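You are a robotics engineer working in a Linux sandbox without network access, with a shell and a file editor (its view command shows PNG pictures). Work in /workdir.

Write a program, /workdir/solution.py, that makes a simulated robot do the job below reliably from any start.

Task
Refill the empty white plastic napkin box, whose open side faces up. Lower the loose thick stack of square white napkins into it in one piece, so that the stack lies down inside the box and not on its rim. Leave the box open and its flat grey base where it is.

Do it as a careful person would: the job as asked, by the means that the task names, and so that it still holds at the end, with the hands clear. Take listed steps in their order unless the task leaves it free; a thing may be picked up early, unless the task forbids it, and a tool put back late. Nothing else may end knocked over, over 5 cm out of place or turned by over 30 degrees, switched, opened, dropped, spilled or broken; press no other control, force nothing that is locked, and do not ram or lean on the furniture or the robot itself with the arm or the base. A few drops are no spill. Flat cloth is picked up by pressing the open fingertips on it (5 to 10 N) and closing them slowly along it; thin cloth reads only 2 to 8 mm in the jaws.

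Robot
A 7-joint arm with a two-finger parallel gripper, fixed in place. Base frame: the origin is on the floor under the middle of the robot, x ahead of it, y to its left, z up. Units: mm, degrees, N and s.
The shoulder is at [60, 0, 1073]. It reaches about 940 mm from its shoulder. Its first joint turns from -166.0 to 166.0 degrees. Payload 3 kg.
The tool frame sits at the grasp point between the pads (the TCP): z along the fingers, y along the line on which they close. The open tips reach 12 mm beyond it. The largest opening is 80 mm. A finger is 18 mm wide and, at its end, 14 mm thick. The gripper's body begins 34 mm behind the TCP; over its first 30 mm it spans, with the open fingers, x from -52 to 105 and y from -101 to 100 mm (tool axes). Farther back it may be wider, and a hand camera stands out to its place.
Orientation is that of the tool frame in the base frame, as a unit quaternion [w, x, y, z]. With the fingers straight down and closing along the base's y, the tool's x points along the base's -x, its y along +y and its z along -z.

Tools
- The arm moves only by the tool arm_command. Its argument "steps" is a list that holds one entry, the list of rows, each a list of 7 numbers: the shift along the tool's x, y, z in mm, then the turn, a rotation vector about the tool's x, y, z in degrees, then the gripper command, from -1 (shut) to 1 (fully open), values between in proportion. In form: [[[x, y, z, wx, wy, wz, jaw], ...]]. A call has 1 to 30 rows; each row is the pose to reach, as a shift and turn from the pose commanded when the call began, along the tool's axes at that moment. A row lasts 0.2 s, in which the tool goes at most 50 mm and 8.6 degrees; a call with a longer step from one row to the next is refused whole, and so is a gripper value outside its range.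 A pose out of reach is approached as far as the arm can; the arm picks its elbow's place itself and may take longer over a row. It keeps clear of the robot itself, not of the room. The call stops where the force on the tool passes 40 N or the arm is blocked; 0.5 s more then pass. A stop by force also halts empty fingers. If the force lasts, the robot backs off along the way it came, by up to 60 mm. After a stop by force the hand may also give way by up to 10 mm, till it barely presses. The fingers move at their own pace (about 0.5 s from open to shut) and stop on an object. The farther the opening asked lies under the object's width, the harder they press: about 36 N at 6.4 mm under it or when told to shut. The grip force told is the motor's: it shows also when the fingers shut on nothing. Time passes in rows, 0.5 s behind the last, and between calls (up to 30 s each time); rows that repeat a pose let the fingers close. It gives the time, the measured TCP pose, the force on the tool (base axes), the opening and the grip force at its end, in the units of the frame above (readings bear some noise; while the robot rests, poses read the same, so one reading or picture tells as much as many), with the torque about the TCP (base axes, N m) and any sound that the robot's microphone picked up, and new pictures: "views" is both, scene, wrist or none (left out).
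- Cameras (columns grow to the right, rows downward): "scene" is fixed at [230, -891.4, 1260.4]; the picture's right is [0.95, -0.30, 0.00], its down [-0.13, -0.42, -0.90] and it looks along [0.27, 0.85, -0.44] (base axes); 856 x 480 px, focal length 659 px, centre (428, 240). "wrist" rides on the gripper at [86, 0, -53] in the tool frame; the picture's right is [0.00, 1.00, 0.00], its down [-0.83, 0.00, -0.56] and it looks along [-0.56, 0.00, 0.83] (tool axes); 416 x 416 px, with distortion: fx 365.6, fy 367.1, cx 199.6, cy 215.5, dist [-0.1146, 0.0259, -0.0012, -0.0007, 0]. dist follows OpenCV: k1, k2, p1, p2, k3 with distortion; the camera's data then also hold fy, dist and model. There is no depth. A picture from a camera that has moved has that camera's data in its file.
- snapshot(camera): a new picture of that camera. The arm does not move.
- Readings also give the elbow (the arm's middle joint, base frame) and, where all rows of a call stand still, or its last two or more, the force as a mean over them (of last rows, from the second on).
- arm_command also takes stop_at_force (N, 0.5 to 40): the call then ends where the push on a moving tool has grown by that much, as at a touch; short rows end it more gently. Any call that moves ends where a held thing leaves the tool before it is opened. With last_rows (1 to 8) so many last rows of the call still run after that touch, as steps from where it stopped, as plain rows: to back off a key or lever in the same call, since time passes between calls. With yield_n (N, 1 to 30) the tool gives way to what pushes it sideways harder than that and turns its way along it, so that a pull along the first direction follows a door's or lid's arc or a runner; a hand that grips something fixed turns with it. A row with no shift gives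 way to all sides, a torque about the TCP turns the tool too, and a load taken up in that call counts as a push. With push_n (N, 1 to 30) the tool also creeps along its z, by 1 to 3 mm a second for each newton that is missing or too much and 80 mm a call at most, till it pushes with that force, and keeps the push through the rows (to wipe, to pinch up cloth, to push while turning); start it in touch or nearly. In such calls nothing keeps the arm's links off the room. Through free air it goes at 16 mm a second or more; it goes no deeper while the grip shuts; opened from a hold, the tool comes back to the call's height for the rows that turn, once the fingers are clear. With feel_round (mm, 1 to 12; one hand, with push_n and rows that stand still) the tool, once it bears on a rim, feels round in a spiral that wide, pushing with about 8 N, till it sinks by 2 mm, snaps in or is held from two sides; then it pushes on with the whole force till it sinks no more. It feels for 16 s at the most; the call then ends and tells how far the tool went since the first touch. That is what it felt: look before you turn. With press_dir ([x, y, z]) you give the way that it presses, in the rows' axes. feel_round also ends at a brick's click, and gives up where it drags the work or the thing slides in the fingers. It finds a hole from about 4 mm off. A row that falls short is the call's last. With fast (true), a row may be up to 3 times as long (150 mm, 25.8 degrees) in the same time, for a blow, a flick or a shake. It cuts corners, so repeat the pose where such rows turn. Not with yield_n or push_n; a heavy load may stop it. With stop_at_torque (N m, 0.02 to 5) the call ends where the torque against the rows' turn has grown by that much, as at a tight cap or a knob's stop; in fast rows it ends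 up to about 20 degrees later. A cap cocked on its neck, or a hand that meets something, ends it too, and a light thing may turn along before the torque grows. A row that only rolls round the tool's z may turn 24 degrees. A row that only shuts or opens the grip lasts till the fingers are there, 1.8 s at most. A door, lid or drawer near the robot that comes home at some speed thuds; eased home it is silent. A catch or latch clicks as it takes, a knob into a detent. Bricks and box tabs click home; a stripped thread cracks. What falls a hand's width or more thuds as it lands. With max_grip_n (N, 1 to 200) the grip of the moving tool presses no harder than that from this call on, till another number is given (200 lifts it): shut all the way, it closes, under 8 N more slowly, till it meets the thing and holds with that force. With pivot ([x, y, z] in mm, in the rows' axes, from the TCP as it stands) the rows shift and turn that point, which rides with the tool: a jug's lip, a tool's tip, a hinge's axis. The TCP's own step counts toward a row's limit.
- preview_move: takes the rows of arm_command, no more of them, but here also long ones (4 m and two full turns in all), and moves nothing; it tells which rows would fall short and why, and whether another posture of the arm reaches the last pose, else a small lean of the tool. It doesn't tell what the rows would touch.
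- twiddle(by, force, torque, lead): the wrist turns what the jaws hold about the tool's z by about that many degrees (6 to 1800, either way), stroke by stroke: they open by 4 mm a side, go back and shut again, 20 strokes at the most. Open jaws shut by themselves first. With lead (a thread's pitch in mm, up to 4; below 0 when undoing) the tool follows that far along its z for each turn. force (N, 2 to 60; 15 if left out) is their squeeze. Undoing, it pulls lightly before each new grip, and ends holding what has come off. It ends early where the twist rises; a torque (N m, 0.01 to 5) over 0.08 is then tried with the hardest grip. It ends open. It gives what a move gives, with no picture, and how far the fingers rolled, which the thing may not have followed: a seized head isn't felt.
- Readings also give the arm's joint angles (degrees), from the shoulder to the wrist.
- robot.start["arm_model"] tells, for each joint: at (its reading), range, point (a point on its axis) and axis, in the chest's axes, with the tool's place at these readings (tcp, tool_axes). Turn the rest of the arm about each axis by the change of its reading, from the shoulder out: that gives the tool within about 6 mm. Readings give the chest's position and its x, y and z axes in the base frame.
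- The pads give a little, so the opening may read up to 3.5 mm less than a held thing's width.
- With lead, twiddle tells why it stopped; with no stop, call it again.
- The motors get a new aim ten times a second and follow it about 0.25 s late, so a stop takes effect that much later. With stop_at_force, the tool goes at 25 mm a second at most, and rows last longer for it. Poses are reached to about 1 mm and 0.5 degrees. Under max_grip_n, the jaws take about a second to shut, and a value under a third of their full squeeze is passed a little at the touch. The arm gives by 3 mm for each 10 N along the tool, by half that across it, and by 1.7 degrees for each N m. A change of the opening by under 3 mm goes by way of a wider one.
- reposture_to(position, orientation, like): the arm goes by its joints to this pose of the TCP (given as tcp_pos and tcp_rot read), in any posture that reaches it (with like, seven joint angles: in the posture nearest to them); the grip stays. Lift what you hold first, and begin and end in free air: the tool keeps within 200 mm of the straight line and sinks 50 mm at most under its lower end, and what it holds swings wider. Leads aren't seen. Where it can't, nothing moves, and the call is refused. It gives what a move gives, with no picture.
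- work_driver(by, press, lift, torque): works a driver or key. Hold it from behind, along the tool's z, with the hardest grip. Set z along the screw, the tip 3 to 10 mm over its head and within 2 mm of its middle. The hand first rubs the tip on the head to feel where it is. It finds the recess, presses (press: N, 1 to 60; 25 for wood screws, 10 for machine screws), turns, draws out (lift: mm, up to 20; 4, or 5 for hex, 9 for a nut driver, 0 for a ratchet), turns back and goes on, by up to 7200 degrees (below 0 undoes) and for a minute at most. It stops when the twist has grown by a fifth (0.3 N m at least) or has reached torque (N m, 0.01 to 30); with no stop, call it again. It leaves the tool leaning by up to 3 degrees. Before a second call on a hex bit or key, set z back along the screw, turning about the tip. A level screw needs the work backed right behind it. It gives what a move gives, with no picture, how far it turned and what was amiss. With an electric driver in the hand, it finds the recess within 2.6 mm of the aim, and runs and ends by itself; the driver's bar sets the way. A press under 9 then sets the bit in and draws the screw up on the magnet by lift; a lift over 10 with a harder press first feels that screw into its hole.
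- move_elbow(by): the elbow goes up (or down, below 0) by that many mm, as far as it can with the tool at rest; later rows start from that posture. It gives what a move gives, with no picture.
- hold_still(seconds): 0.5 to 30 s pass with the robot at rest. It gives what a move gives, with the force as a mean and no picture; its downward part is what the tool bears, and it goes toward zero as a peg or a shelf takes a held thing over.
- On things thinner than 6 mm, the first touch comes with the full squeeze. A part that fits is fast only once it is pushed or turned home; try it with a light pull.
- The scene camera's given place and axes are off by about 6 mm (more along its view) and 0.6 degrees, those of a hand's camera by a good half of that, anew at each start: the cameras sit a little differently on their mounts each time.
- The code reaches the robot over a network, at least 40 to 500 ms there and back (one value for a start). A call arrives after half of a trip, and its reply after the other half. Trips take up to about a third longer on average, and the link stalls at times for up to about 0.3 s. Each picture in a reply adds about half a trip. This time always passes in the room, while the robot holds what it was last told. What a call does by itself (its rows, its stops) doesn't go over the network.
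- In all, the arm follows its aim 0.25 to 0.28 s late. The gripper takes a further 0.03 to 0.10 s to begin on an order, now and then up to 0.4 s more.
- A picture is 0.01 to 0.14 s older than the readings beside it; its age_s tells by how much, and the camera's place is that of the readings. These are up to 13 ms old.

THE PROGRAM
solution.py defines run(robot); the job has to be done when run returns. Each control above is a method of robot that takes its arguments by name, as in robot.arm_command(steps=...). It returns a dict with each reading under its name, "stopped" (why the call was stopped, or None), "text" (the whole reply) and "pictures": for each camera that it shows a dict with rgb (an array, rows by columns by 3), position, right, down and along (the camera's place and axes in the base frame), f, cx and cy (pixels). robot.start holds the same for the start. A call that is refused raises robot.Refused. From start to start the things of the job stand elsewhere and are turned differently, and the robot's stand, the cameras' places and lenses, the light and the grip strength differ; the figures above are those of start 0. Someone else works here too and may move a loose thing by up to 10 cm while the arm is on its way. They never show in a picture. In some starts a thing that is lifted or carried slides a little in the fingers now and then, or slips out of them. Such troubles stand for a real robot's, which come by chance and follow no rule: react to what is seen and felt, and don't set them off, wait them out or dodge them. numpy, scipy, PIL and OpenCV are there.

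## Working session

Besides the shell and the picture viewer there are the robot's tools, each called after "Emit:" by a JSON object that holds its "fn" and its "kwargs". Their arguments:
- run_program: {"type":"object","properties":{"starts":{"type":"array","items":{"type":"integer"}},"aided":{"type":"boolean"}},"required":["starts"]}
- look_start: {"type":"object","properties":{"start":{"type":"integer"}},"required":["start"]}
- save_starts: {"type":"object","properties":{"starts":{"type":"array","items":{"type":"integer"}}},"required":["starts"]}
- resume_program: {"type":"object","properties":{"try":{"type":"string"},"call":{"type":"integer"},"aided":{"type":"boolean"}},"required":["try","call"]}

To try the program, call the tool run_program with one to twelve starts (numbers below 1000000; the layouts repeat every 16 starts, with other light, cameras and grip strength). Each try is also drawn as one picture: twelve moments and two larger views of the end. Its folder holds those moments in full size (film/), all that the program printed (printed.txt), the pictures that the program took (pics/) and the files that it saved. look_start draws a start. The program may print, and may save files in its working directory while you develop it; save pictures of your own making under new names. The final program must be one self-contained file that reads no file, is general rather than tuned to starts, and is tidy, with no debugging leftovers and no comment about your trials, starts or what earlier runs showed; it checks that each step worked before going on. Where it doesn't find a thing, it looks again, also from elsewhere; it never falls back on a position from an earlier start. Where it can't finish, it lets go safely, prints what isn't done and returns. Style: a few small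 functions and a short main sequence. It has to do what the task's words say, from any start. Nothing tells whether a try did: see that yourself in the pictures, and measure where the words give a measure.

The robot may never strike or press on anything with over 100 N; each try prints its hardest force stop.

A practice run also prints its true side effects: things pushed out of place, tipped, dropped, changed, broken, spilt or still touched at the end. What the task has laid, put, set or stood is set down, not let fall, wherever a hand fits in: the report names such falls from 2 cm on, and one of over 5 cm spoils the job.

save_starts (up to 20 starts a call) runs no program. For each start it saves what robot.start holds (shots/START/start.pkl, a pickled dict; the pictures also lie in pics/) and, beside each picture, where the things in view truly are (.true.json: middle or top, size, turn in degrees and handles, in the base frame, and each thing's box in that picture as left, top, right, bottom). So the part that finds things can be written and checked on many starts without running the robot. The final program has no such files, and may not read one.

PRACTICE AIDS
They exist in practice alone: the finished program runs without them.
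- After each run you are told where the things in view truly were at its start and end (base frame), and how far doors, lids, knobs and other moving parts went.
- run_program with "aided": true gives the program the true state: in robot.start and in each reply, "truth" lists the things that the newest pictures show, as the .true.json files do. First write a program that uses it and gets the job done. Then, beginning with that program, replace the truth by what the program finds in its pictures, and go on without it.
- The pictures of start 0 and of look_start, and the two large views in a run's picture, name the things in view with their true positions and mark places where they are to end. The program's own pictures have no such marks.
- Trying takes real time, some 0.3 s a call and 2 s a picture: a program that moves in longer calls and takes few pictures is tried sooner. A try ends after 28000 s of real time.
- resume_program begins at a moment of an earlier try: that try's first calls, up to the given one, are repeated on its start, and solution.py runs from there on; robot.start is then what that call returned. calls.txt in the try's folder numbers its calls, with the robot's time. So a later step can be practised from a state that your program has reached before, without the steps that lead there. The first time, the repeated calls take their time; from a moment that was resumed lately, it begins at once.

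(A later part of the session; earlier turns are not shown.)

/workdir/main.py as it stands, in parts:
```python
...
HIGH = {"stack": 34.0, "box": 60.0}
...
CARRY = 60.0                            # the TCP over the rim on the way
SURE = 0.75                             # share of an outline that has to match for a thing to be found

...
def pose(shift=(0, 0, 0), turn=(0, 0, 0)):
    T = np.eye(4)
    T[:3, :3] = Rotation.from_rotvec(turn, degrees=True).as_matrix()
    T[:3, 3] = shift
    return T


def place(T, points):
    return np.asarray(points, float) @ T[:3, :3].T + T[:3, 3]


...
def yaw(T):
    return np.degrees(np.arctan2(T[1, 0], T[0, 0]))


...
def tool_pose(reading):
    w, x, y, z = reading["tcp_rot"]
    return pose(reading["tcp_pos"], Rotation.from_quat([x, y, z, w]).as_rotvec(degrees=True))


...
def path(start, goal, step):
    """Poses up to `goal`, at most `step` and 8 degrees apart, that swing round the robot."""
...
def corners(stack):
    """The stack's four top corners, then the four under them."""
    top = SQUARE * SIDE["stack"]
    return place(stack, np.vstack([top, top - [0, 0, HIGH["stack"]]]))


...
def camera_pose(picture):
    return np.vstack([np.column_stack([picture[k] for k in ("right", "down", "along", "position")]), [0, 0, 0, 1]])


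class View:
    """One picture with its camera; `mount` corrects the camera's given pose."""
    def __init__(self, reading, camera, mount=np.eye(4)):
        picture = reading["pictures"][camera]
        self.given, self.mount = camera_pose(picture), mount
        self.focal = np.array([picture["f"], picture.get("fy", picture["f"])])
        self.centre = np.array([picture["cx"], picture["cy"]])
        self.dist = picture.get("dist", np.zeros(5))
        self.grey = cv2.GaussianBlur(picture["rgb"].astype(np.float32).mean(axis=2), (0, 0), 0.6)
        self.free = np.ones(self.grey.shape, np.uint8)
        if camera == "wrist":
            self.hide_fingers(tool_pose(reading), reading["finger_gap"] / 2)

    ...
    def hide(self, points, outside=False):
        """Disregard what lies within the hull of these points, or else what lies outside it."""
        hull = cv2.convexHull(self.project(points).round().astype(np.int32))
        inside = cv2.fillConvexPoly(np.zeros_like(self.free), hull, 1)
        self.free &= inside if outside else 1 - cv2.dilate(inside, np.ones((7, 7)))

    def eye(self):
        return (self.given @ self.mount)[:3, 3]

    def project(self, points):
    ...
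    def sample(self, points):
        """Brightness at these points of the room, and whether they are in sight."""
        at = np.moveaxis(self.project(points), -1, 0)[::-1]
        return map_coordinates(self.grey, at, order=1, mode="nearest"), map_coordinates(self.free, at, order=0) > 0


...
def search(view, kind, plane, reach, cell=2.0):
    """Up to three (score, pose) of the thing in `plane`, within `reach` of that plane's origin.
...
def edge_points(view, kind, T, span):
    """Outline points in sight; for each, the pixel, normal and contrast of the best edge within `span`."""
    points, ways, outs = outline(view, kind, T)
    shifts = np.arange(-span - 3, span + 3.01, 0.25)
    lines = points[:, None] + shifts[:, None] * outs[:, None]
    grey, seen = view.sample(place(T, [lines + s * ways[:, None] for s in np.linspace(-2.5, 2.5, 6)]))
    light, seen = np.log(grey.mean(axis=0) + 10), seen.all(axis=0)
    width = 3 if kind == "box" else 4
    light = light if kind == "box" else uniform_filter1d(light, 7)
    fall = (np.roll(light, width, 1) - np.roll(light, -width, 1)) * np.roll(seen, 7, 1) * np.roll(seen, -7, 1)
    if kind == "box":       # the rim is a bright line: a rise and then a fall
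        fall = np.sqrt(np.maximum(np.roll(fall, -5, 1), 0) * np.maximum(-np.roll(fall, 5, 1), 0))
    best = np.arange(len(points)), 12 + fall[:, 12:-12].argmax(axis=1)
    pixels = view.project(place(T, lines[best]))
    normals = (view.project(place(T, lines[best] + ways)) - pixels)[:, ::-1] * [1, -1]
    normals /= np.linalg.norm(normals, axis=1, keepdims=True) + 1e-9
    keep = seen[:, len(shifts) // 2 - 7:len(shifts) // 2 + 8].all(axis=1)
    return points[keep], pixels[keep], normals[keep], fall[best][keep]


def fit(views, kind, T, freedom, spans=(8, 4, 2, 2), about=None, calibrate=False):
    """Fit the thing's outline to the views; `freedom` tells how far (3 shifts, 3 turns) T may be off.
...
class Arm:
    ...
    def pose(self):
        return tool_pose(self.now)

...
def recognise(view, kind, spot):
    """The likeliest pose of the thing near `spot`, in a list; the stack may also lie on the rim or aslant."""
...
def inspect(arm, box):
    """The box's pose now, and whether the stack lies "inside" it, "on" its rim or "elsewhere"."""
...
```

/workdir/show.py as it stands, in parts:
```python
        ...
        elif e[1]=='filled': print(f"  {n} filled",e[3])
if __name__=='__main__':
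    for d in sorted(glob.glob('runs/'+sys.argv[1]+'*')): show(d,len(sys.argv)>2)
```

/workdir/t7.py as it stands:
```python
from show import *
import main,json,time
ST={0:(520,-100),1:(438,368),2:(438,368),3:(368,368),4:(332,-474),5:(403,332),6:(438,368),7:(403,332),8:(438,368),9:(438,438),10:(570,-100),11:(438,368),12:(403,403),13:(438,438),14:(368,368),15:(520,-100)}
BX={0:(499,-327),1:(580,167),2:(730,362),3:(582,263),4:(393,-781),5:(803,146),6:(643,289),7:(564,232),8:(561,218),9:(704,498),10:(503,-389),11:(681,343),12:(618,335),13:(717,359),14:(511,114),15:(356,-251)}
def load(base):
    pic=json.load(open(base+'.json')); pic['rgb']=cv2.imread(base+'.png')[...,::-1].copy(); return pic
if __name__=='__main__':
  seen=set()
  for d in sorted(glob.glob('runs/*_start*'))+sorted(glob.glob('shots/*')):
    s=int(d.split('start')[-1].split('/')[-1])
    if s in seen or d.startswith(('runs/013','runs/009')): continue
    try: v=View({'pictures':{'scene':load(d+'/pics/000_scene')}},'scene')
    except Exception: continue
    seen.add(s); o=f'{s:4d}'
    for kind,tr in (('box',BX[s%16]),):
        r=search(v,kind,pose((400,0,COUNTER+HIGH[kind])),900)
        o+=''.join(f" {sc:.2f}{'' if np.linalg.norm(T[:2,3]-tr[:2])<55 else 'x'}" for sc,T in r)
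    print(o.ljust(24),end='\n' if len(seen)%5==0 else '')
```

View /tmp/m206.png

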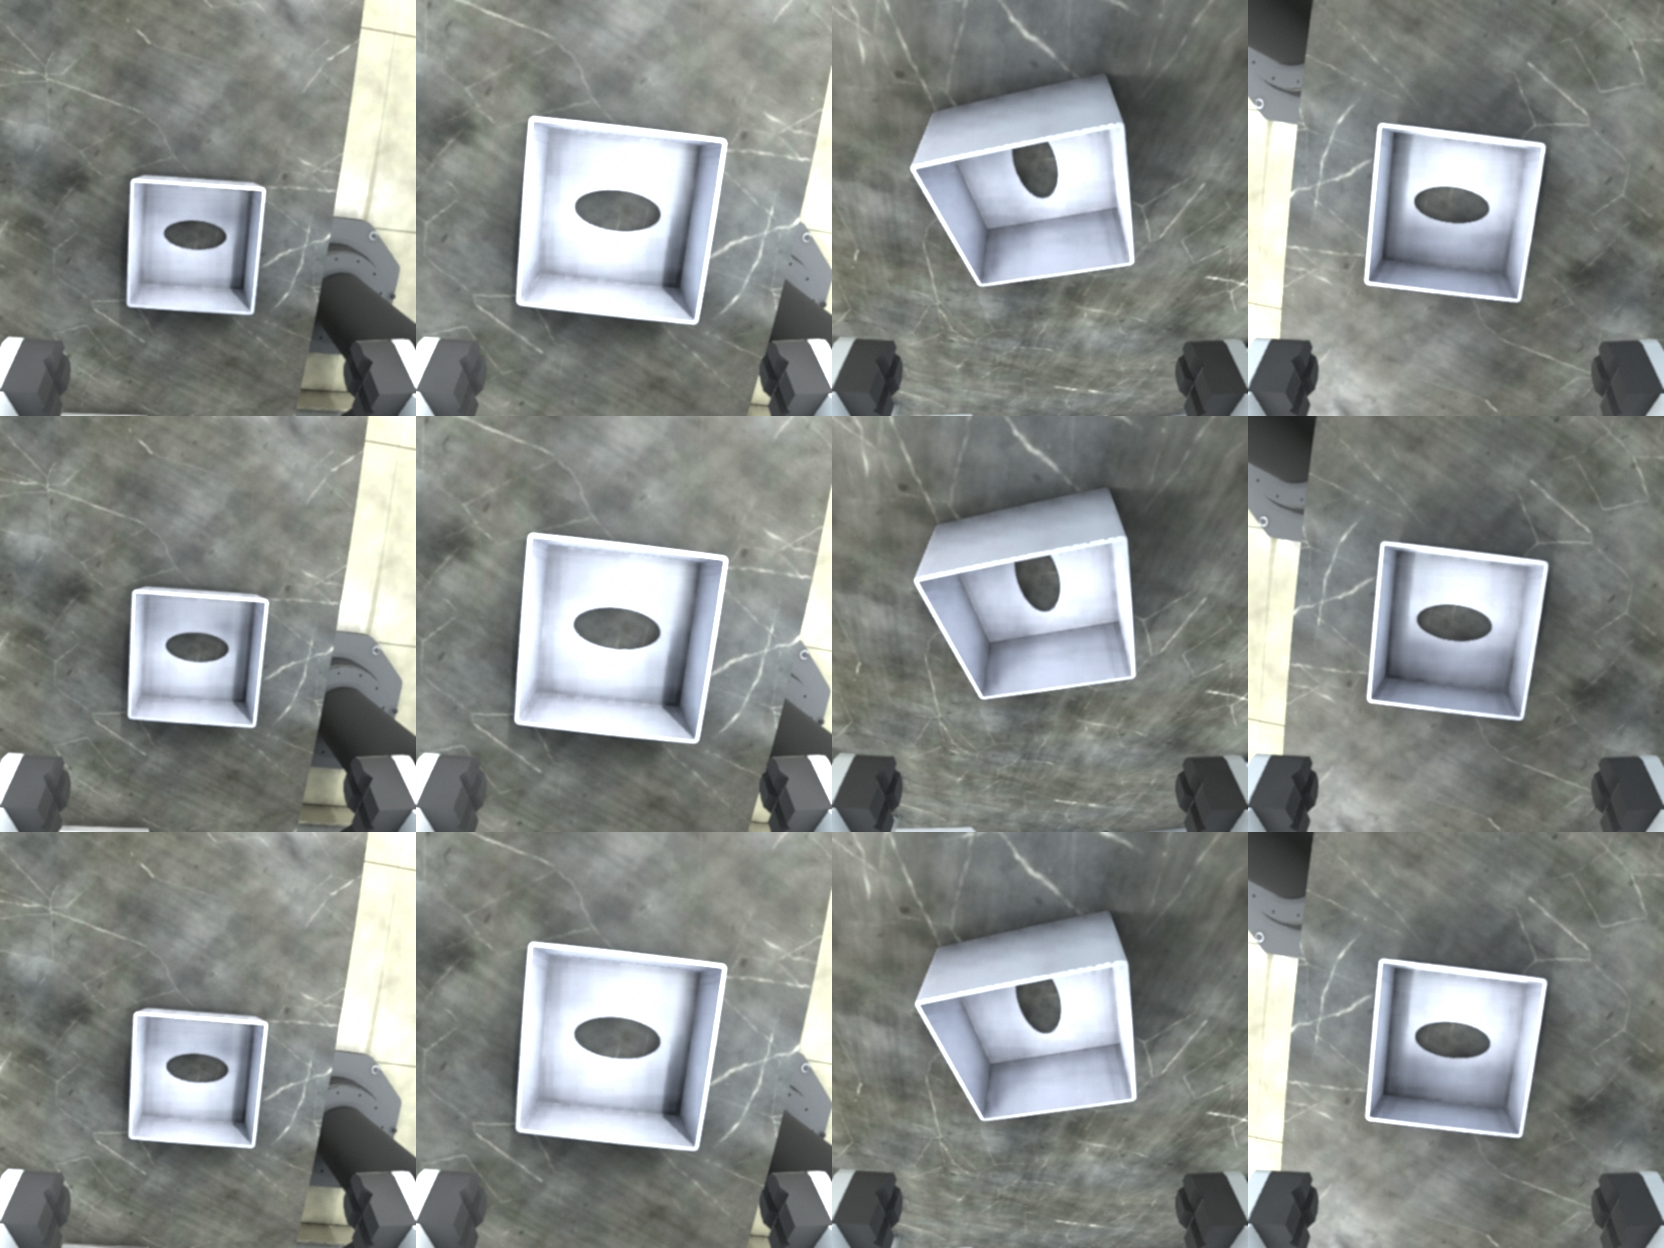

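```bash
cd /workdir && cat show.py | head -30; cat t10.py; cat > t17.py <<'E'
from main import *
import main, json, glob
def load(base):
    pic=json.load(open(base+'.json')); pic['rgb']=cv2.imread(base+'.png')[...,::-1].copy()
    return pic
CAM=np.eye(4); CAM[:3,0]=[0,1,0]; CAM[:3,1]=[-0.83,0,-0.56]; CAM[:3,2]=[-0.56,0,0.83]; CAM[:3,3]=[86,0,-53]
CAM[:3,:3]=Rotation.from_matrix(CAM[:3,:3]).as_matrix()
def wview(base,gap=80):
    pic=load(base); T=camera_pose(pic)@np.linalg.inv(CAM)
    x,y,z,w=Rotation.from_matrix(T[:3,:3]).as_quat()
    return View({'pictures':{'wrist':pic},'tcp_pos':T[:3,3],'tcp_rot':[w,x,y,z],'finger_gap':gap},'wrist')
if __name__=='__main__':
  d='runs/023_start206/pics/'
  for names in (['022','025','029','032'],['075','078','082','085'],['121','124','128','131'],['171','174','178','181']):
    views=[wview(d+n+'_wrist') for n in names]
    g=recognise(views[0],'box',np.array([511,114,810.]))
    print(names,g[0][:3,3],yaw(g[0]))
    T,sh=fit(views,'box',g[0],(20,20,15,.01,.01,5),(8,4,2,2),calibrate=True)
    print(T[:3,3],yaw(T),sh, views[0].mount[:3,3])
    for v in views:
        p,px,n,c=edge_points(v,'box',T,2)
        m=((v.project(place(T,p))-px)*n).sum(1)
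        print('  ',len(p),(c>0.04).mean().round(2),(abs(m)<2).mean().round(2),np.round(c,2)[::3])
E
python3 t17.py
```

```text
import pickle,sys,glob
from main import *
np.set_printoptions(precision=1,suppress=True,linewidth=170)
def w90(a): return (a+45)%90-45
def syaw(t):
    k=np.array(t['corners'])[:,:2]; e=k-np.roll(k,1,0)
    return np.degrees(np.angle(np.exp(4j*np.arctan2(e[:,1],e[:,0])).sum())/4)
def upd(tr,r):
    for t in r.get('truth') or []:
        if 'centre' in t: tr[t['name']]=t
def err(kind,T,tr):
    t=tr.get('napkin '+kind)
    if t is None or T is None: return ''
    c=place(T,(0,0,-HIGH[kind]/2)); y=syaw(t) if kind=='stack' else t['yaw']
    return f"err {c-t['centre']} dyaw {w90(yaw(T)-y):.1f} tilt {tilt(T):.1f}"
def show(d,moves=False):
    L=pickle.load(open(d+'/log.pkl','rb')); tr={}; n=-1; print('==',d)
    for e in L:
        if e[0]=='call':
            r=e[3]; upd(tr,r); n+=1
            if e[1] in('arm_command','start'):
                now=r
                if moves or r.get('stopped'): print(f"  {n} {e[4][:40]:40s} p={np.array(r['tcp_pos'])} gap {r['finger_gap']} F={r['wrist_force']} {r.get('stopped')}")
        elif e[1]=='fit': print(f"  {n} fit {e[2][0]} {e[3][0][:3,3]} share {e[3][1]:.2f}",err(e[2][0],e[3][0],tr),'mount',e[4][0][:3,3],Rotation.from_matrix(e[4][0][:3,:3]).as_rotvec(degrees=True)*10)
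        elif e[1]=='survey':
            print(f"  {n} survey {e[2][0]} share {e[3][1] if isinstance(e[3],tuple) else e[3]}")
        elif e[1] in('pinch','check_hold'):
            T=tool_pose(now); t=tr.get('napkin stack')
            if t: print(f"  {n} {e[1]} gap {now['finger_gap']} est {place(e[3],(0,0,-17))} true {place(np.linalg.inv(T),t['centre'])} dyaw {w90(yaw(T@e[3])-syaw(t)):.1f}")
            else: print(f"  {n} {e[1]} gap {now['finger_gap']} est {place(e[3],(0,0,-17))}")
from show import *
from t7 import ST,BX
from multiprocessing import Pool
def surveys(d):
    L=pickle.load(open(d+'/log.pkl','rb')); rs=[]; D=[]
    for e in L:
        if e[0]=='call':
            if e[1] in('arm_command','start'): now=e[3]
            if e[1]=='snapshot' and 'survey' in e[4]: rs.append({**now,'pictures':e[3]['pictures']})
        elif e[1]=='fit': last=e
        elif e[1]=='survey':
            if e[3] is not None: D.append(dict(kind=e[2][0],rs=rs,T=e[3],share=last[3][1],T0=last[2][1]))
            rs=[]
    return D
def verdict(views,box):
    seen,rim=max((fit(views,'box',T,(20,20,15,.01,.01,5)) for T in recognise(views[0],'box',box[:3,3])+[box]),key=lambda f:f[1])
    for view in views: view.hide(place(seen, SQUARE * (SIDE["box"] - 5)), outside=True)
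    lying = raised(seen, HIGH["stack"] + 2 - HIGH["box"])
    stack, share = fit(views, "stack", lying, (2, 2, 6, 0.01, 0.01, 2), spans=(5, 3, 2))
    return f'rim {rim:.2f} in {share:.2f} dz {stack[2,3]-lying[2,3]:5.1f}'
def job(d):
    s=int(d.split('start')[-1]); D=surveys(d); st=[x for x in D if x['kind']=='stack'][0]; bs=[x for x in D if x['kind']=='box']
    vs=[View(r,'wrist') for r in bs[0]['rs']]
    box,sh=fit(vs,'box',recognise(vs[0],'box',bs[0]['T'][:3,3])[0],(20,20,15,.01,.01,5),calibrate=True); m=vs[0].mount
    vs=[View(r,'wrist',m) for r in st['rs']]
    T,s2=fit(vs,'stack',recognise(vs[0],'stack',st['T'][:3,3])[0],(20,20,15,5,5,5))
    tr=np.array([*ST[s%16],784])
    o=f"{s:6d} box {box[:3,3]-[*BX[s%16],810]} {sh:.2f} | stack old {st['T'][:3,3]-tr} t{tilt(st['T']):.1f} {st['share']:.2f} new {T[:3,3]-tr} t{tilt(T):.1f} {s2:.2f}"
    o+=' | E '+verdict([View(r,'wrist',m) for r in bs[0]['rs']],box)+' | F '+verdict([View(r,'wrist',m) for r in bs[-1]['rs']],box)
    return o
if __name__=='__main__':
    ds=sorted(glob.glob('runs/01[567]_start*'))
    with Pool(4) as p:
        for o in p.imap(job,ds): print(o)
['022', '025', '029', '032'] [507. 112. 810.] 45.00000000000001
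[511.19151157 113.86109913 809.84358112] 47.600664563331705 0.5833333333333334 [-1.45261501 -4.23316206  1.76608571]
   72 0.93 1.0 [0.2  0.14 0.1  0.06 0.11 0.18 0.17 0.09 0.07 0.01 0.03 0.15 0.28 0.27
 0.23 0.23 0.23 0.25 0.14 0.11 0.09 0.07 0.09 0.11]
   72 0.58 0.94 [0.15 0.02 0.01 0.01 0.   0.1  0.12 0.02 0.02 0.02 0.02 0.1  0.37 0.23
 0.17 0.18 0.15 0.16 0.26 0.12 0.04 0.03 0.03 0.07]
   72 0.83 0.96 [0.17 0.12 0.09 0.09 0.1  0.12 0.2  0.15 0.03 0.01 0.01 0.   0.11 0.07
 0.29 0.16 0.13 0.12 0.34 0.29 0.21 0.22 0.24 0.26]
   72 0.92 1.0 [0.35 0.23 0.13 0.09 0.06 0.09 0.21 0.08 0.04 0.04 0.03 0.21 0.25 0.18
 0.19 0.21 0.22 0.23 0.29 0.29 0.26 0.27 0.31 0.33]
['075', '078', '082', '085'] [505. 110. 810.] 48.00000000000001
[511.20728568 114.02094776 809.12846262] 47.64665256502269 0.7083333333333334 [-0.8377121  -5.31323052  2.66535478]
   72 0.92 1.0 [0.19 0.15 0.07 0.02 0.04 0.16 0.15 0.09 0.05 0.03 0.06 0.16 0.28 0.25
 0.22 0.21 0.23 0.21 0.15 0.09 0.07 0.08 0.08 0.1 ]
   72 0.71 0.99 [0.15 0.01 0.02 0.   0.02 0.11 0.16 0.03 0.01 0.01 0.02 0.13 0.37 0.26
 0.21 0.22 0.19 0.19 0.31 0.16 0.07 0.04 0.06 0.08]
   72 0.85 0.96 [0.18 0.12 0.1  0.08 0.11 0.12 0.23 0.18 0.06 0.03 0.02 0.   0.09 0.1
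 0.29 0.19 0.14 0.15 0.35 0.3  0.22 0.24 0.26 0.28]
   72 1.0 1.0 [0.37 0.27 0.19 0.15 0.1  0.16 0.22 0.12 0.07 0.09 0.08 0.25 0.33 0.24
 0.24 0.23 0.26 0.3  0.33 0.33 0.29 0.32 0.33 0.36]
['121', '124', '128', '131'] [507. 112. 810.] 45.00000000000001
[511.26516215 113.75288669 809.16788784] 47.87496029081598 0.4722222222222222 [-1.99222631 -4.77939464  2.40275819]
   72 0.93 1.0 [0.18 0.13 0.07 0.03 0.04 0.16 0.16 0.09 0.05 0.06 0.07 0.16 0.28 0.25
 0.21 0.22 0.23 0.23 0.14 0.1  0.09 0.07 0.08 0.1 ]
   72 0.47 0.99 [0.11 0.   0.02 0.02 0.02 0.03 0.1  0.02 0.02 0.02 0.01 0.05 0.31 0.2
 0.15 0.14 0.13 0.12 0.24 0.11 0.03 0.02 0.03 0.03]
   72 0.83 1.0 [0.16 0.09 0.06 0.05 0.06 0.08 0.18 0.11 0.03 0.01 0.   0.01 0.08 0.06
 0.24 0.1  0.1  0.09 0.29 0.25 0.17 0.19 0.2  0.23]
   72 0.99 1.0 [0.35 0.25 0.15 0.12 0.06 0.13 0.26 0.09 0.04 0.05 0.04 0.23 0.29 0.2
 0.19 0.21 0.25 0.27 0.31 0.3  0.27 0.29 0.32 0.34]
['171', '174', '178', '181'] [507. 112. 810.] 45.00000000000001
[511.2634962  113.82784798 809.2635972 ] 47.69489683174551 0.7777777777777778 [-1.81876555 -4.70926214  2.39517925]
   72 0.79 1.0 [0.12 0.09 0.04 0.01 0.02 0.11 0.13 0.05 0.02 0.02 0.05 0.13 0.26 0.23
 0.19 0.18 0.19 0.19 0.11 0.06 0.05 0.05 0.05 0.07]
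   72 0.78 0.99 [0.2  0.03 0.01 0.   0.06 0.17 0.21 0.06 0.01 0.   0.07 0.18 0.41 0.28
 0.21 0.23 0.2  0.21 0.33 0.18 0.1  0.06 0.07 0.11]
   72 0.85 0.96 [0.17 0.13 0.09 0.08 0.1  0.1  0.22 0.16 0.05 0.03 0.02 0.01 0.08 0.08
 0.28 0.15 0.12 0.14 0.34 0.3  0.22 0.24 0.26 0.28]
   72 1.0 1.0 [0.35 0.24 0.14 0.11 0.06 0.13 0.23 0.14 0.07 0.05 0.08 0.2  0.27 0.19
 0.19 0.21 0.23 0.26 0.3  0.28 0.27 0.29 0.31 0.34]
```

```bash
cd /workdir && ls runs | sed 's/_start.*//' | uniq -c | tr '\n' ' '; echo; ls shots | wc -l; cat > t18.py <<'E'
from t17 import *
from t7 import ST,BX
import pickle,os
from multiprocessing import Pool
def groups(d):
    """runs of four wrist pictures after a scene picture: first = stack survey, second = box survey; last four = inspection"""
    fs=sorted(f[:-4] for f in glob.glob(d+'/pics/*.png') if not os.path.basename(f).startswith('000'))
    sc=[i for i,f in enumerate(fs) if 'scene' in f]
    return fs,sc
def aimed(base,xy,z):
    pic=json.load(open(base+'.json')); p=np.array(pic['position']); a=np.array(pic['along'])
    q=p+a*(z-p[2])/a[2]; return np.linalg.norm(q[:2]-xy)
def job(d):
    s=int(d.split('start')[-1]); fs,sc=groups(d); b=np.array(BX[s%16],float)
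    if len(sc)<2: return None
    for i in sc[1:]+sc[:1]:
        g=fs[i+1:i+5]
        if len(g)==4 and all('wrist' in f for f in g) and all(aimed(f,b,810)<70 for f in g): break
    else: return None
    views=[wview(f) for f in g]
    sat=[]
    for v in views:
        st=np.linspace(-35,35,20); gr,_=v.sample(np.array([[b[0]+x,b[1]+y,810] for x in st for y in st])); sat.append((gr>v.grey.max()-8).mean())
    return s,d,g,fs[-4:],max(sat),max(v.grey.max() for v in views)
if __name__=='__main__':
    ds=sorted(glob.glob('runs/01[5-9]_start*')+glob.glob('runs/02*_start*'))
    with Pool(4) as p: R=[r for r in p.map(job,ds) if r]
    pickle.dump(R,open('boxsets.pkl','wb'))
    print(len(ds),len(R),len({r[0] for r in R}))
    for r in sorted(R,key=lambda r:-r[4])[:25]: print(r[0],r[1],round(r[4],2),round(float(r[5])))
E
python3 t18.py
```

```text
      1 002       1 003       1 004       1 005       1 006      12 007      12 008       3 009      12 010       3 011      12 012       1 013      12 014      12 015      12 016      12 017      12 018      12 019      12 020      12 021      12 022      12 023 
16
108 71 54
5 runs/022_start5 0.98 255
206 runs/023_start206 0.53 255
25 runs/022_start25 0.19 223
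9 runs/019_start9 0.12 236
102 runs/015_start102 0.0 254
103 runs/015_start103 0.0 225
104 runs/015_start104 0.0 226
106 runs/015_start106 0.0 231
107 runs/015_start107 0.0 255
108 runs/015_start108 0.0 247
110 runs/015_start110 0.0 245
111 runs/015_start111 0.0 236
1000 runs/016_start1000 0.0 252
123459 runs/016_start123459 0.0 235
2001 runs/016_start2001 0.0 210
3002 runs/016_start3002 0.0 255
4003 runs/016_start4003 0.0 249
5004 runs/016_start5004 0.0 235
654330 runs/016_start654330 0.0 244
70006 runs/016_start70006 0.0 244
80007 runs/016_start80007 0.0 255
90008 runs/016_start90008 0.0 227
999995 runs/016_start999995 0.0 243
32 runs/017_start32 0.0 203
33 runs/017_start33 0.0 231
```

```bash
cd /workdir && cp main.py main_v23.py && cat > t19.py <<'E'
import sys,importlib,pickle,json
import numpy as np,cv2
from multiprocessing import Pool
import t17
from t7 import ST,BX
M=importlib.import_module(sys.argv[1])
def wview(base,level,xy,mount=np.eye(4),gap=80,gain=None):
    pic=t17.load(base); T=M.camera_pose(pic)@np.linalg.inv(t17.CAM)
    x,y,z,w=M.Rotation.from_matrix(T[:3,:3]).as_quat()
    mk=lambda: M.View({'pictures':{'wrist':pic},'tcp_pos':T[:3,3],'tcp_rot':[w,x,y,z],'finger_gap':gap},'wrist',mount)
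    if level:
        v=mk(); st=np.linspace(-57,57,60); gr,_=v.sample(np.array([[xy[0]+a,xy[1]+b,810] for a in st for b in st]))
        g=max(level*255/np.percentile(gr,99),1)
        pic['rgb']=np.clip(pic['rgb']*g,0,255).astype(np.uint8)
    return mk()
def job(a):
    (s,d,g,last,sat,mx),level=a; b=np.array([*BX[s%16],810.])
    views=[wview(f,level,b) for f in g]
    hits=M.search(views[0],'box',M.pose(b+[20,10,0]),130)
    guess=M.recognise(views[0],'box',b+[20,10,0])
    if not guess: return s,hits[0][0] if hits else 0,0,np.full(3,np.nan),np.nan,0,0,0
    T,sh=M.fit(views,'box',guess[0],(20,20,15,.01,.01,5),(8,4,2,2),calibrate=True)
    m=views[0].mount
    class A: pass
    def verdict(vs):
        def sv(arm,kind,near,known=False):
            return *max((M.fit(vs,'box',G,(20,20,15,.01,.01,5)) for G in M.recognise(vs[0],'box',b)+[near]),key=lambda f:f[1]),vs
        M.survey=sv
        return M.inspect(None,T)[1]
    return s,hits[0][0],sh,T[:3,3]-b,M.yaw(T),verdict([wview(f,level,b,m) for f in g]),verdict([wview(f,level,b,m) for f in last]),0
if __name__=='__main__':
    R=[r for r in pickle.load(open('boxsets.pkl','rb')) if r[1][5:8] in('015','016','017','023')]
    from collections import Counter
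    for level in map(float,sys.argv[2:]):
        with Pool(4) as p: O=p.map(job,[(r,level) for r in R])
        sc=np.array([o[1] for o in O]); sh=np.array([o[2] for o in O]); e=np.array([o[3] for o in O])
        print(f'level {level} n {len(O)} score min {np.sort(sc)[:4].round(2)} share {np.sort(sh)[:6].round(2)} fails {(sh<=M.SURE).sum()} err mean {np.nanmean(e,0).round(2)} max {np.nanmax(abs(e),0).round(1)}',dict(Counter(o[5] for o in O)),dict(Counter(o[6] for o in O)),flush=True)
E
nproc; time OMP_NUM_THREADS=1 OPENBLAS_NUM_THREADS=1 python3 t19.py main_v23 0 1.15 1.3
```

```text
2
level 0.0 n 38 score min [0.9 0.9 0.9 0.9] share [0.6 0.9 0.9 0.9 0.9 0.9] fails 1 err mean [ 0.1 -0.2 -0.4] max [1.  0.8 1.3] {'elsewhere': 37, 'on': 1} {'inside': 38}
level 1.15 n 38 score min [0.8 0.8 0.8 0.9] share [0.4 0.8 0.8 0.8 0.8 0.8] fails 1 err mean [ 0.1 -0.2 -0.7] max [1.  0.9 1.8] {'elsewhere': 15, 'on': 23} {'inside': 38}
level 1.3 n 38 score min [0.6 0.7 0.7 0.7] share [0.  0.3 0.4 0.4 0.4 0.4] fails 30 err mean [ 0.1 -0.2 -0.7] max [0.9 0.9 2. ] {'on': 37, 0: 1} {'inside': 37, 0: 1}
real	1m34.399s
user	2m55.965s
sys	0m3.485s
```

```bash
cd /workdir && python3 - <<'E'
s=open('main_v23.py').read()
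old='''    if kind == "box":       # the rim is a bright line: a rise and then a fall
        fall = np.sqrt(np.maximum(np.roll(fall, -5, 1), 0) * np.maximum(-np.roll(fall, 5, 1), 0))
'''
new='''    if kind == "box":       # the rim is a bright line: a rise, which glare may hide, and then a fall
        glare = 0.01 * (light > np.log(view.grey.max() + 10) - 0.05)
        fall = np.sqrt(np.maximum(np.roll(fall, -5, 1), 0) * np.maximum(-np.roll(fall, 5, 1), glare))
'''
assert old in s
open('mA.py','w').write(s.replace(old,new))
open('mB.py','w').write(s.replace(old,new.replace('0.01 *','0.02 *').replace('- 0.05','- 0.08')))
E
sed -i 's/np.sort(sc)\[:4\].round(2)/np.sort(sc)[:4].round(2).tolist()/; s/np.sort(sh)\[:6\].round(2)/np.sort(sh)[:6].round(2).tolist()/; s/Pool(4)/Pool(2)/' t19.py
export OMP_NUM_THREADS=1 OPENBLAS_NUM_THREADS=1; python3 t19.py mA 0 1.15 1.3 1.5; python3 t19.py mB 0 1.15 1.3 1.5
```

```text
level 0.0 n 38 score min [0.87, 0.88, 0.9, 0.91] share [0.9, 0.92, 0.92, 0.92, 0.93, 0.94] fails 0 err mean [ 0.1 -0.1 -0.4] max [1.  0.8 1.3] {'elsewhere': 38} {'inside': 38}
level 1.15 n 38 score min [0.76, 0.82, 0.85, 0.87] share [0.76, 0.97, 0.97, 0.97, 0.97, 0.97] fails 0 err mean [ 0.1 -0.1 -0.5] max [0.9 0.8 1.9] {'elsewhere': 37, 'on': 1} {'inside': 38}
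level 1.3 n 38 score min [0.59, 0.72, 0.73, 0.73] share [0.0, 0.75, 0.75, 0.75, 0.76, 0.76] fails 4 err mean [ 0.1 -0.  -0.4] max [0.9 0.7 1.3] {'on': 14, 'elsewhere': 23, 0: 1} {'inside': 37, 0: 1}
level 1.5 n 38 score min [0.0, 0.0, 0.51, 0.52] share [0.0, 0.0, 0.0, 0.0, 0.0, 0.0] fails 23 err mean [ 0.2 -0.   0.1] max [1.  0.7 1. ] {'on': 26, 0: 11, 'elsewhere': 1} {'inside': 27, 0: 11}
level 0.0 n 38 score min [0.87, 0.88, 0.9, 0.91] share [0.9, 0.92, 0.92, 0.92, 0.93, 0.94] fails 0 err mean [ 0.1 -0.1 -0.4] max [1.  0.8 1.3] {'elsewhere': 38} {'inside': 38}
level 1.15 n 38 score min [0.76, 0.82, 0.85, 0.87] share [0.76, 0.96, 0.97, 0.97, 0.97, 0.97] fails 0 err mean [ 0.1 -0.1 -0.5] max [0.9 0.7 1.4] {'elsewhere': 37, 'on': 1} {'inside': 38}
level 1.3 n 38 score min [0.59, 0.72, 0.73, 0.73] share [0.0, 0.75, 0.75, 0.75, 0.76, 0.76] fails 4 err mean [ 0.1 -0.  -0.2] max [0.9 0.7 1.1] {'on': 15, 'elsewhere': 22, 0: 1} {'inside': 37, 0: 1}
level 1.5 n 38 score min [0.0, 0.0, 0.51, 0.52] share [0.0, 0.0, 0.0, 0.0, 0.0, 0.0] fails 24 err mean [ 0.1 -0.   0.2] max [1.  0.7 0.9] {'on': 24, 0: 11, 'elsewhere': 3} {'inside': 27, 0: 11}
```

```bash
cd /workdir && cat > t20.py <<'E'
import sys,importlib,pickle,glob,os
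import numpy as np
from multiprocessing import Pool
import t19,t18
from t7 import ST,BX
M=t19.M
def job(r):
    s,d,g,last,sat,mx=r; b=np.array([*BX[s%16],810.]); st=np.array([*ST[s%16],784.])
    out=[]
    fs,sc=t18.groups(d); gs=fs[sc[0]+1:sc[0]+5]
    for kind,files,at in (('stack',g,b),('stack',last,b),('box',gs,st)):
        if not all('wrist' in f for f in files): out.append((0,0)); continue
        views=[t19.wview(f,0,b) for f in files]
        hits=M.search(views[0],kind,M.pose((*at[:2],750+M.HIGH[kind])),130)
        guess=M.recognise(views[0],kind,at)
        if not guess: out.append((hits[0][0] if hits else 0,0)); continue
        lean,spans=(5,(14,8,4,2,2)) if kind=='stack' else (0.01,(8,4,2,2))
        T,sh=M.fit(views,kind,guess[0],(20,20,15,lean,lean,5),spans,calibrate=True)
        out.append((hits[0][0] if hits else 0,sh))
    return out
if __name__=='__main__':
    R=[r for r in pickle.load(open('boxsets.pkl','rb')) if r[1][5:8] in('015','016','017','023')]
    with Pool(2) as p: O=np.array(p.map(job,R))
    for i,n in enumerate(('stack in empty box views','stack in filled box views','box in stack views')):
        print(n,'score',np.sort(O[:,i,0])[::-1][:8].round(2).tolist(),'share',np.sort(O[:,i,1])[::-1][:12].round(2).tolist())
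E
export OMP_NUM_THREADS=1 OPENBLAS_NUM_THREADS=1; python3 t20.py main_v23; python3 t20.py mB
python3 - <<'E'
import pickle,glob
import numpy as np
S={'stack':[],'box':[]}
for d in sorted(glob.glob('/workdir/runs/01[89]_start*')+glob.glob('/workdir/runs/02[012]_start*')):
    try: L=pickle.load(open(d+'/log.pkl','rb'))
    except Exception as e: continue
    for e in L:
        if e[0]=='fn' and e[1]=='survey' and isinstance(e[3],tuple): S[e[2][0]].append(round(float(e[3][1]),2))
for k in S: print(k,len(S[k]),[x for x in sorted(S[k]) if 0<x<0.9])
E
```

```text
stack in empty box views score [0.51, 0.0, 0.0, 0.0, 0.0, 0.0, 0.0, 0.0] share [0.0, 0.0, 0.0, 0.0, 0.0, 0.0, 0.0, 0.0, 0.0, 0.0, 0.0, 0.0]
stack in filled box views score [0.97, 0.88, 0.86, 0.86, 0.86, 0.85, 0.84, 0.84] share [0.83, 0.79, 0.76, 0.76, 0.74, 0.74, 0.74, 0.74, 0.74, 0.72, 0.71, 0.71]
box in stack views score [0.0, 0.0, 0.0, 0.0, 0.0, 0.0, 0.0, 0.0] share [0.0, 0.0, 0.0, 0.0, 0.0, 0.0, 0.0, 0.0, 0.0, 0.0, 0.0, 0.0]
stack in empty box views score [0.51, 0.0, 0.0, 0.0, 0.0, 0.0, 0.0, 0.0] share [0.0, 0.0, 0.0, 0.0, 0.0, 0.0, 0.0, 0.0, 0.0, 0.0, 0.0, 0.0]
stack in filled box views score [0.97, 0.88, 0.86, 0.86, 0.86, 0.85, 0.84, 0.84] share [0.83, 0.79, 0.76, 0.76, 0.74, 0.74, 0.74, 0.74, 0.74, 0.72, 0.71, 0.71]
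box in stack views score [0.0, 0.0, 0.0, 0.0, 0.0, 0.0, 0.0, 0.0] share [0.0, 0.0, 0.0, 0.0, 0.0, 0.0, 0.0, 0.0, 0.0, 0.0, 0.0, 0.0]
stack 92 [0.27, 0.35, 0.36, 0.38, 0.42, 0.42, 0.49, 0.5, 0.51, 0.54, 0.56, 0.66, 0.66, 0.68, 0.68, 0.72, 0.76]
box 143 [0.26, 0.26, 0.36, 0.51, 0.57, 0.62, 0.67, 0.67, 0.69, 0.89]
```

```bash
cd /workdir && cat > t21.py <<'E'
import pickle,glob,numpy as np
import main_v23 as A, mB as B
from multiprocessing import Pool
def job(d):
    try: L=pickle.load(open(d+'/log.pkl','rb'))
    except Exception: return []
    out=[];snap=None;tr={}
    for e in L:
        if e[0]=='call':
            for t in e[3].get('truth') or []:
                if 'centre' in t: tr[t['name']]=t
            if e[1] in('arm_command','start'): now=e[3]
            if e[1]=='snapshot': snap={**now,'pictures':e[3]['pictures']}
        elif e[1]=='spot_box' and e[3] is not None:
            held,box=e[2][:2]; r=[]
            for M in (A,B):
                v=M.View(snap,'wrist',e[4][0]); v.hide(M.corners(M.tool_pose(snap)@held))
                T,sh=M.fit([v],'box',box,(4,4,.3,.01,.01,3),spans=(6,3,2,2)); r+=[*T[:2,3],M.yaw(T),sh]
            t=tr.get('napkin box')
            out.append(r+(list(t['centre'][:2]) if t else [np.nan]*2))
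    return out
if __name__=='__main__':
    ds=sorted(glob.glob('runs/01[5-8]_start*')+glob.glob('runs/02[012]_start*'))
    with Pool(2) as p: O=np.array([x for o in p.map(job,ds) for x in o])
    O=O[O[:,3]>0.6]
    print(len(O),'diff max',abs(O[:,:3]-O[:,4:7]).max(0).round(2),'share old',np.sort(O[:,3])[:6].round(2),'new',np.sort(O[:,7])[:6].round(2))
    for a in (0,4): print(np.nanpercentile(np.linalg.norm(O[:,a:a+2]-O[:,8:],axis=1),[50,90]).round(2))
E
export OMP_NUM_THREADS=1 OPENBLAS_NUM_THREADS=1; python3 t21.py
```

```text
30 diff max [0. 0. 0.] share old [0.68 0.82 0.83 0.85 0.86 0.87] new [0.68 0.82 0.83 0.85 0.86 0.87]
[0.66 1.3 ]
[0.66 1.3 ]
```

```bash
cd /workdir && cp mB.py main.py && sed -i 's/^SURE = 0.75   /SURE = 0.7    /' main.py && diff main_v23.py main.py; cp main.py solution.py; python3 -c "import solution"
```

```text
25c25
< SURE = 0.75                             # share of an outline that has to match for a thing to be found
---
> SURE = 0.7                              # share of an outline that has to match for a thing to be found
247,248c247,249
<     if kind == "box":       # the rim is a bright line: a rise and then a fall
<         fall = np.sqrt(np.maximum(np.roll(fall, -5, 1), 0) * np.maximum(-np.roll(fall, 5, 1), 0))
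---
>     if kind == "box":       # the rim is a bright line: a rise, which glare may hide, and then a fall
>         glare = 0.02 * (light > np.log(view.grey.max() + 10) - 0.08)
>         fall = np.sqrt(np.maximum(np.roll(fall, -5, 1), 0) * np.maximum(-np.roll(fall, 5, 1), glare))
```

Emit:
{"fn": "run_program", "kwargs": {"starts": [206,300,301,302,303,304,305,306,307,308,309,310]}}

```text
start 206: the program ran to its end; ended at 102 s after 67 calls; force stops 0; side effects: none; picture: runs/024_start206/film.png
truly, at the start (base frame, mm): napkin stack middle [368.0, 368.0, 767.0]; napkin wrapper middle [247.0, 655.0, 769.0]
truly, at the end (base frame, mm): napkin stack middle [514.0, 113.0, 769.0]; napkin box top [514.0, 113.0, 753.0], turned 49.0 degrees; napkin box middle [514.0, 113.0, 780.0], turned 49.0 degrees
The stack lies in the box.

start 300: the program ran to its end; ended at 101 s after 68 calls; force stops 0; side effects: none; picture: runs/024_start300/film.png
truly, at the start (base frame, mm): napkin stack middle [403.0, 403.0, 767.0]
truly, at the end (base frame, mm): napkin stack middle [616.0, 337.0, 769.0]; napkin box top [618.0, 336.0, 753.0], turned -147.0 degrees; napkin box middle [618.0, 336.0, 780.0], turned -147.0 degrees; napkin box base middle [631.0, 631.0, 757.0], turned -43.0 degrees
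The stack lies in the box.

start 301: the program ran to its end; ended at 87 s after 70 calls; force stops 0; side effects: none; picture: runs/024_start301/film.png
truly, at the start (base frame, mm): napkin stack middle [438.0, 438.0, 767.0]; napkin box top [717.0, 359.0, 753.0], turned -59.0 degrees
truly, at the end (base frame, mm): napkin stack middle [725.0, 357.0, 769.0]; napkin box top [723.0, 357.0, 753.0], turned -58.0 degrees; napkin box middle [723.0, 357.0, 780.0], turned -58.0 degrees; napkin box base middle [666.0, 666.0, 757.0], turned -43.0 degrees
The stack lies in the box.

start 302: the program ran to its end; ended at 92 s after 66 calls; force stops 0; side effects: none; picture: runs/024_start302/film.png
truly, at the start (base frame, mm): napkin stack middle [368.0, 368.0, 767.0]; napkin box top [511.0, 114.0, 753.0], turned 48.0 degrees; napkin box middle [511.0, 114.0, 780.0], turned 48.0 degrees
truly, at the end (base frame, mm): napkin stack middle [512.0, 110.0, 769.0]; napkin box top [513.0, 113.0, 753.0], turned 48.0 degrees; napkin box middle [513.0, 113.0, 780.0], turned 48.0 degrees
The stack lies in the box.

start 303: the program ran to its end; ended at 98 s after 66 calls; force stops 0; side effects: none; picture: runs/024_start303/film.png
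truly, at the start (base frame, mm): napkin stack middle [520.0, -100.0, 767.0]; napkin wrapper middle [638.0, 188.0, 769.0]
truly, at the end (base frame, mm): napkin stack middle [355.0, -249.0, 769.0]; napkin box top [356.0, -251.0, 753.0], turned -84.0 degrees; napkin box middle [356.0, -251.0, 780.0], turned -84.0 degrees
The stack lies in the box.

start 304: the program ran to its end; ended at 78 s after 66 calls; force stops 0; side effects: none; picture: runs/024_start304/film.png
truly, at the start (base frame, mm): napkin stack middle [520.0, -100.0, 767.0]; napkin box top [499.0, -327.0, 753.0], turned -65.0 degrees; napkin box middle [499.0, -327.0, 780.0], turned -65.0 degrees
truly, at the end (base frame, mm): napkin stack middle [495.0, -326.0, 769.0]; napkin box top [497.0, -326.0, 753.0], turned -65.0 degrees; napkin box middle [497.0, -326.0, 780.0], turned -65.0 degrees
The stack lies in the box.

start 305: the program ran to its end; ended at 85 s after 70 calls; force stops 0; side effects: none; picture: runs/024_start305/film.png
truly, at the start (base frame, mm): napkin stack middle [438.0, 368.0, 767.0]
truly, at the end (base frame, mm): napkin stack middle [578.0, 167.0, 769.0]; napkin box top [580.0, 167.0, 753.0], turned -98.0 degrees; napkin box middle [580.0, 167.0, 780.0], turned -98.0 degrees
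The stack lies in the box.

start 306: the program ran to its end; ended at 89 s after 72 calls; force stops 0; side effects: none; picture: runs/024_start306/film.png
truly, at the start (base frame, mm): napkin stack middle [438.0, 368.0, 767.0]
truly, at the end (base frame, mm): napkin stack middle [731.0, 364.0, 769.0]; napkin box top [732.0, 364.0, 753.0], turned -139.0 degrees; napkin box middle [732.0, 364.0, 780.0], turned -139.0 degrees; napkin box base middle [666.0, 596.0, 757.0], turned -43.0 degrees
The stack lies in the box.

start 307: the program ran to its end; ended at 99 s after 68 calls; force stops 0; side effects: none; picture: runs/024_start307/film.png
truly, at the start (base frame, mm): napkin stack middle [368.0, 368.0, 767.0]; napkin box top [582.0, 262.0, 753.0], turned 55.0 degrees; napkin box middle [582.0, 262.0, 780.0], turned 55.0 degrees
truly, at the end (base frame, mm): napkin stack middle [580.0, 263.0, 769.0]; napkin box top [582.0, 263.0, 753.0], turned 54.0 degrees; napkin box middle [582.0, 263.0, 780.0], turned 54.0 degrees; napkin box base middle [596.0, 596.0, 757.0], turned -43.0 degrees
The stack lies in the box.

start 308: the program ran to its end; ended at 91 s after 76 calls; force stops 0; side effects: none; picture: runs/024_start308/film.png
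truly, at the start (base frame, mm): napkin stack middle [332.0, -474.0, 767.0]
truly, at the end (base frame, mm): napkin stack middle [391.0, -777.0, 769.0]; napkin box top [392.0, -778.0, 753.0], turned 146.0 degrees; napkin box middle [392.0, -778.0, 780.0], turned 146.0 degrees; napkin box base middle [560.0, -702.0, 757.0], turned -133.0 degrees
The stack lies in the box.

start 309: the program ran to its end; ended at 86 s after 68 calls; force stops 0; side effects: none; picture: runs/024_start309/film.png
truly, at the start (base frame, mm): napkin stack middle [403.0, 332.0, 767.0]; napkin box top [803.0, 146.0, 753.0], turned 157.0 degrees; napkin box middle [803.0, 146.0, 780.0], turned 157.0 degrees
truly, at the end (base frame, mm): napkin stack middle [803.0, 147.0, 769.0]; napkin box top [804.0, 147.0, 753.0], turned 158.0 degrees; napkin box middle [804.0, 147.0, 780.0], turned 158.0 degrees; standing paper napkin middle [1018.0, -29.0, 840.0]; full napkin box middle [1018.0, -28.0, 785.0], turned -37.0 degrees; full napkin box base middle [1018.0, -28.0, 757.0], turned -37.0 degrees; salt shaker middle [1146.0, 156.0, 794.0], turned -45.0 degrees
The stack lies in the box.

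start 310: the program ran to its end; ended at 90 s after 69 calls; force stops 0; side effects: none; picture: runs/024_start310/film.png
truly, at the start (base frame, mm): napkin stack middle [438.0, 368.0, 767.0]
truly, at the end (base frame, mm): napkin stack middle [640.0, 292.0, 769.0]; napkin box top [642.0, 291.0, 753.0], turned 137.0 degrees; napkin box middle [642.0, 291.0, 780.0], turned 137.0 degrees; napkin box base middle [666.0, 596.0, 757.0], turned -43.0 degrees
The stack lies in the box.
```

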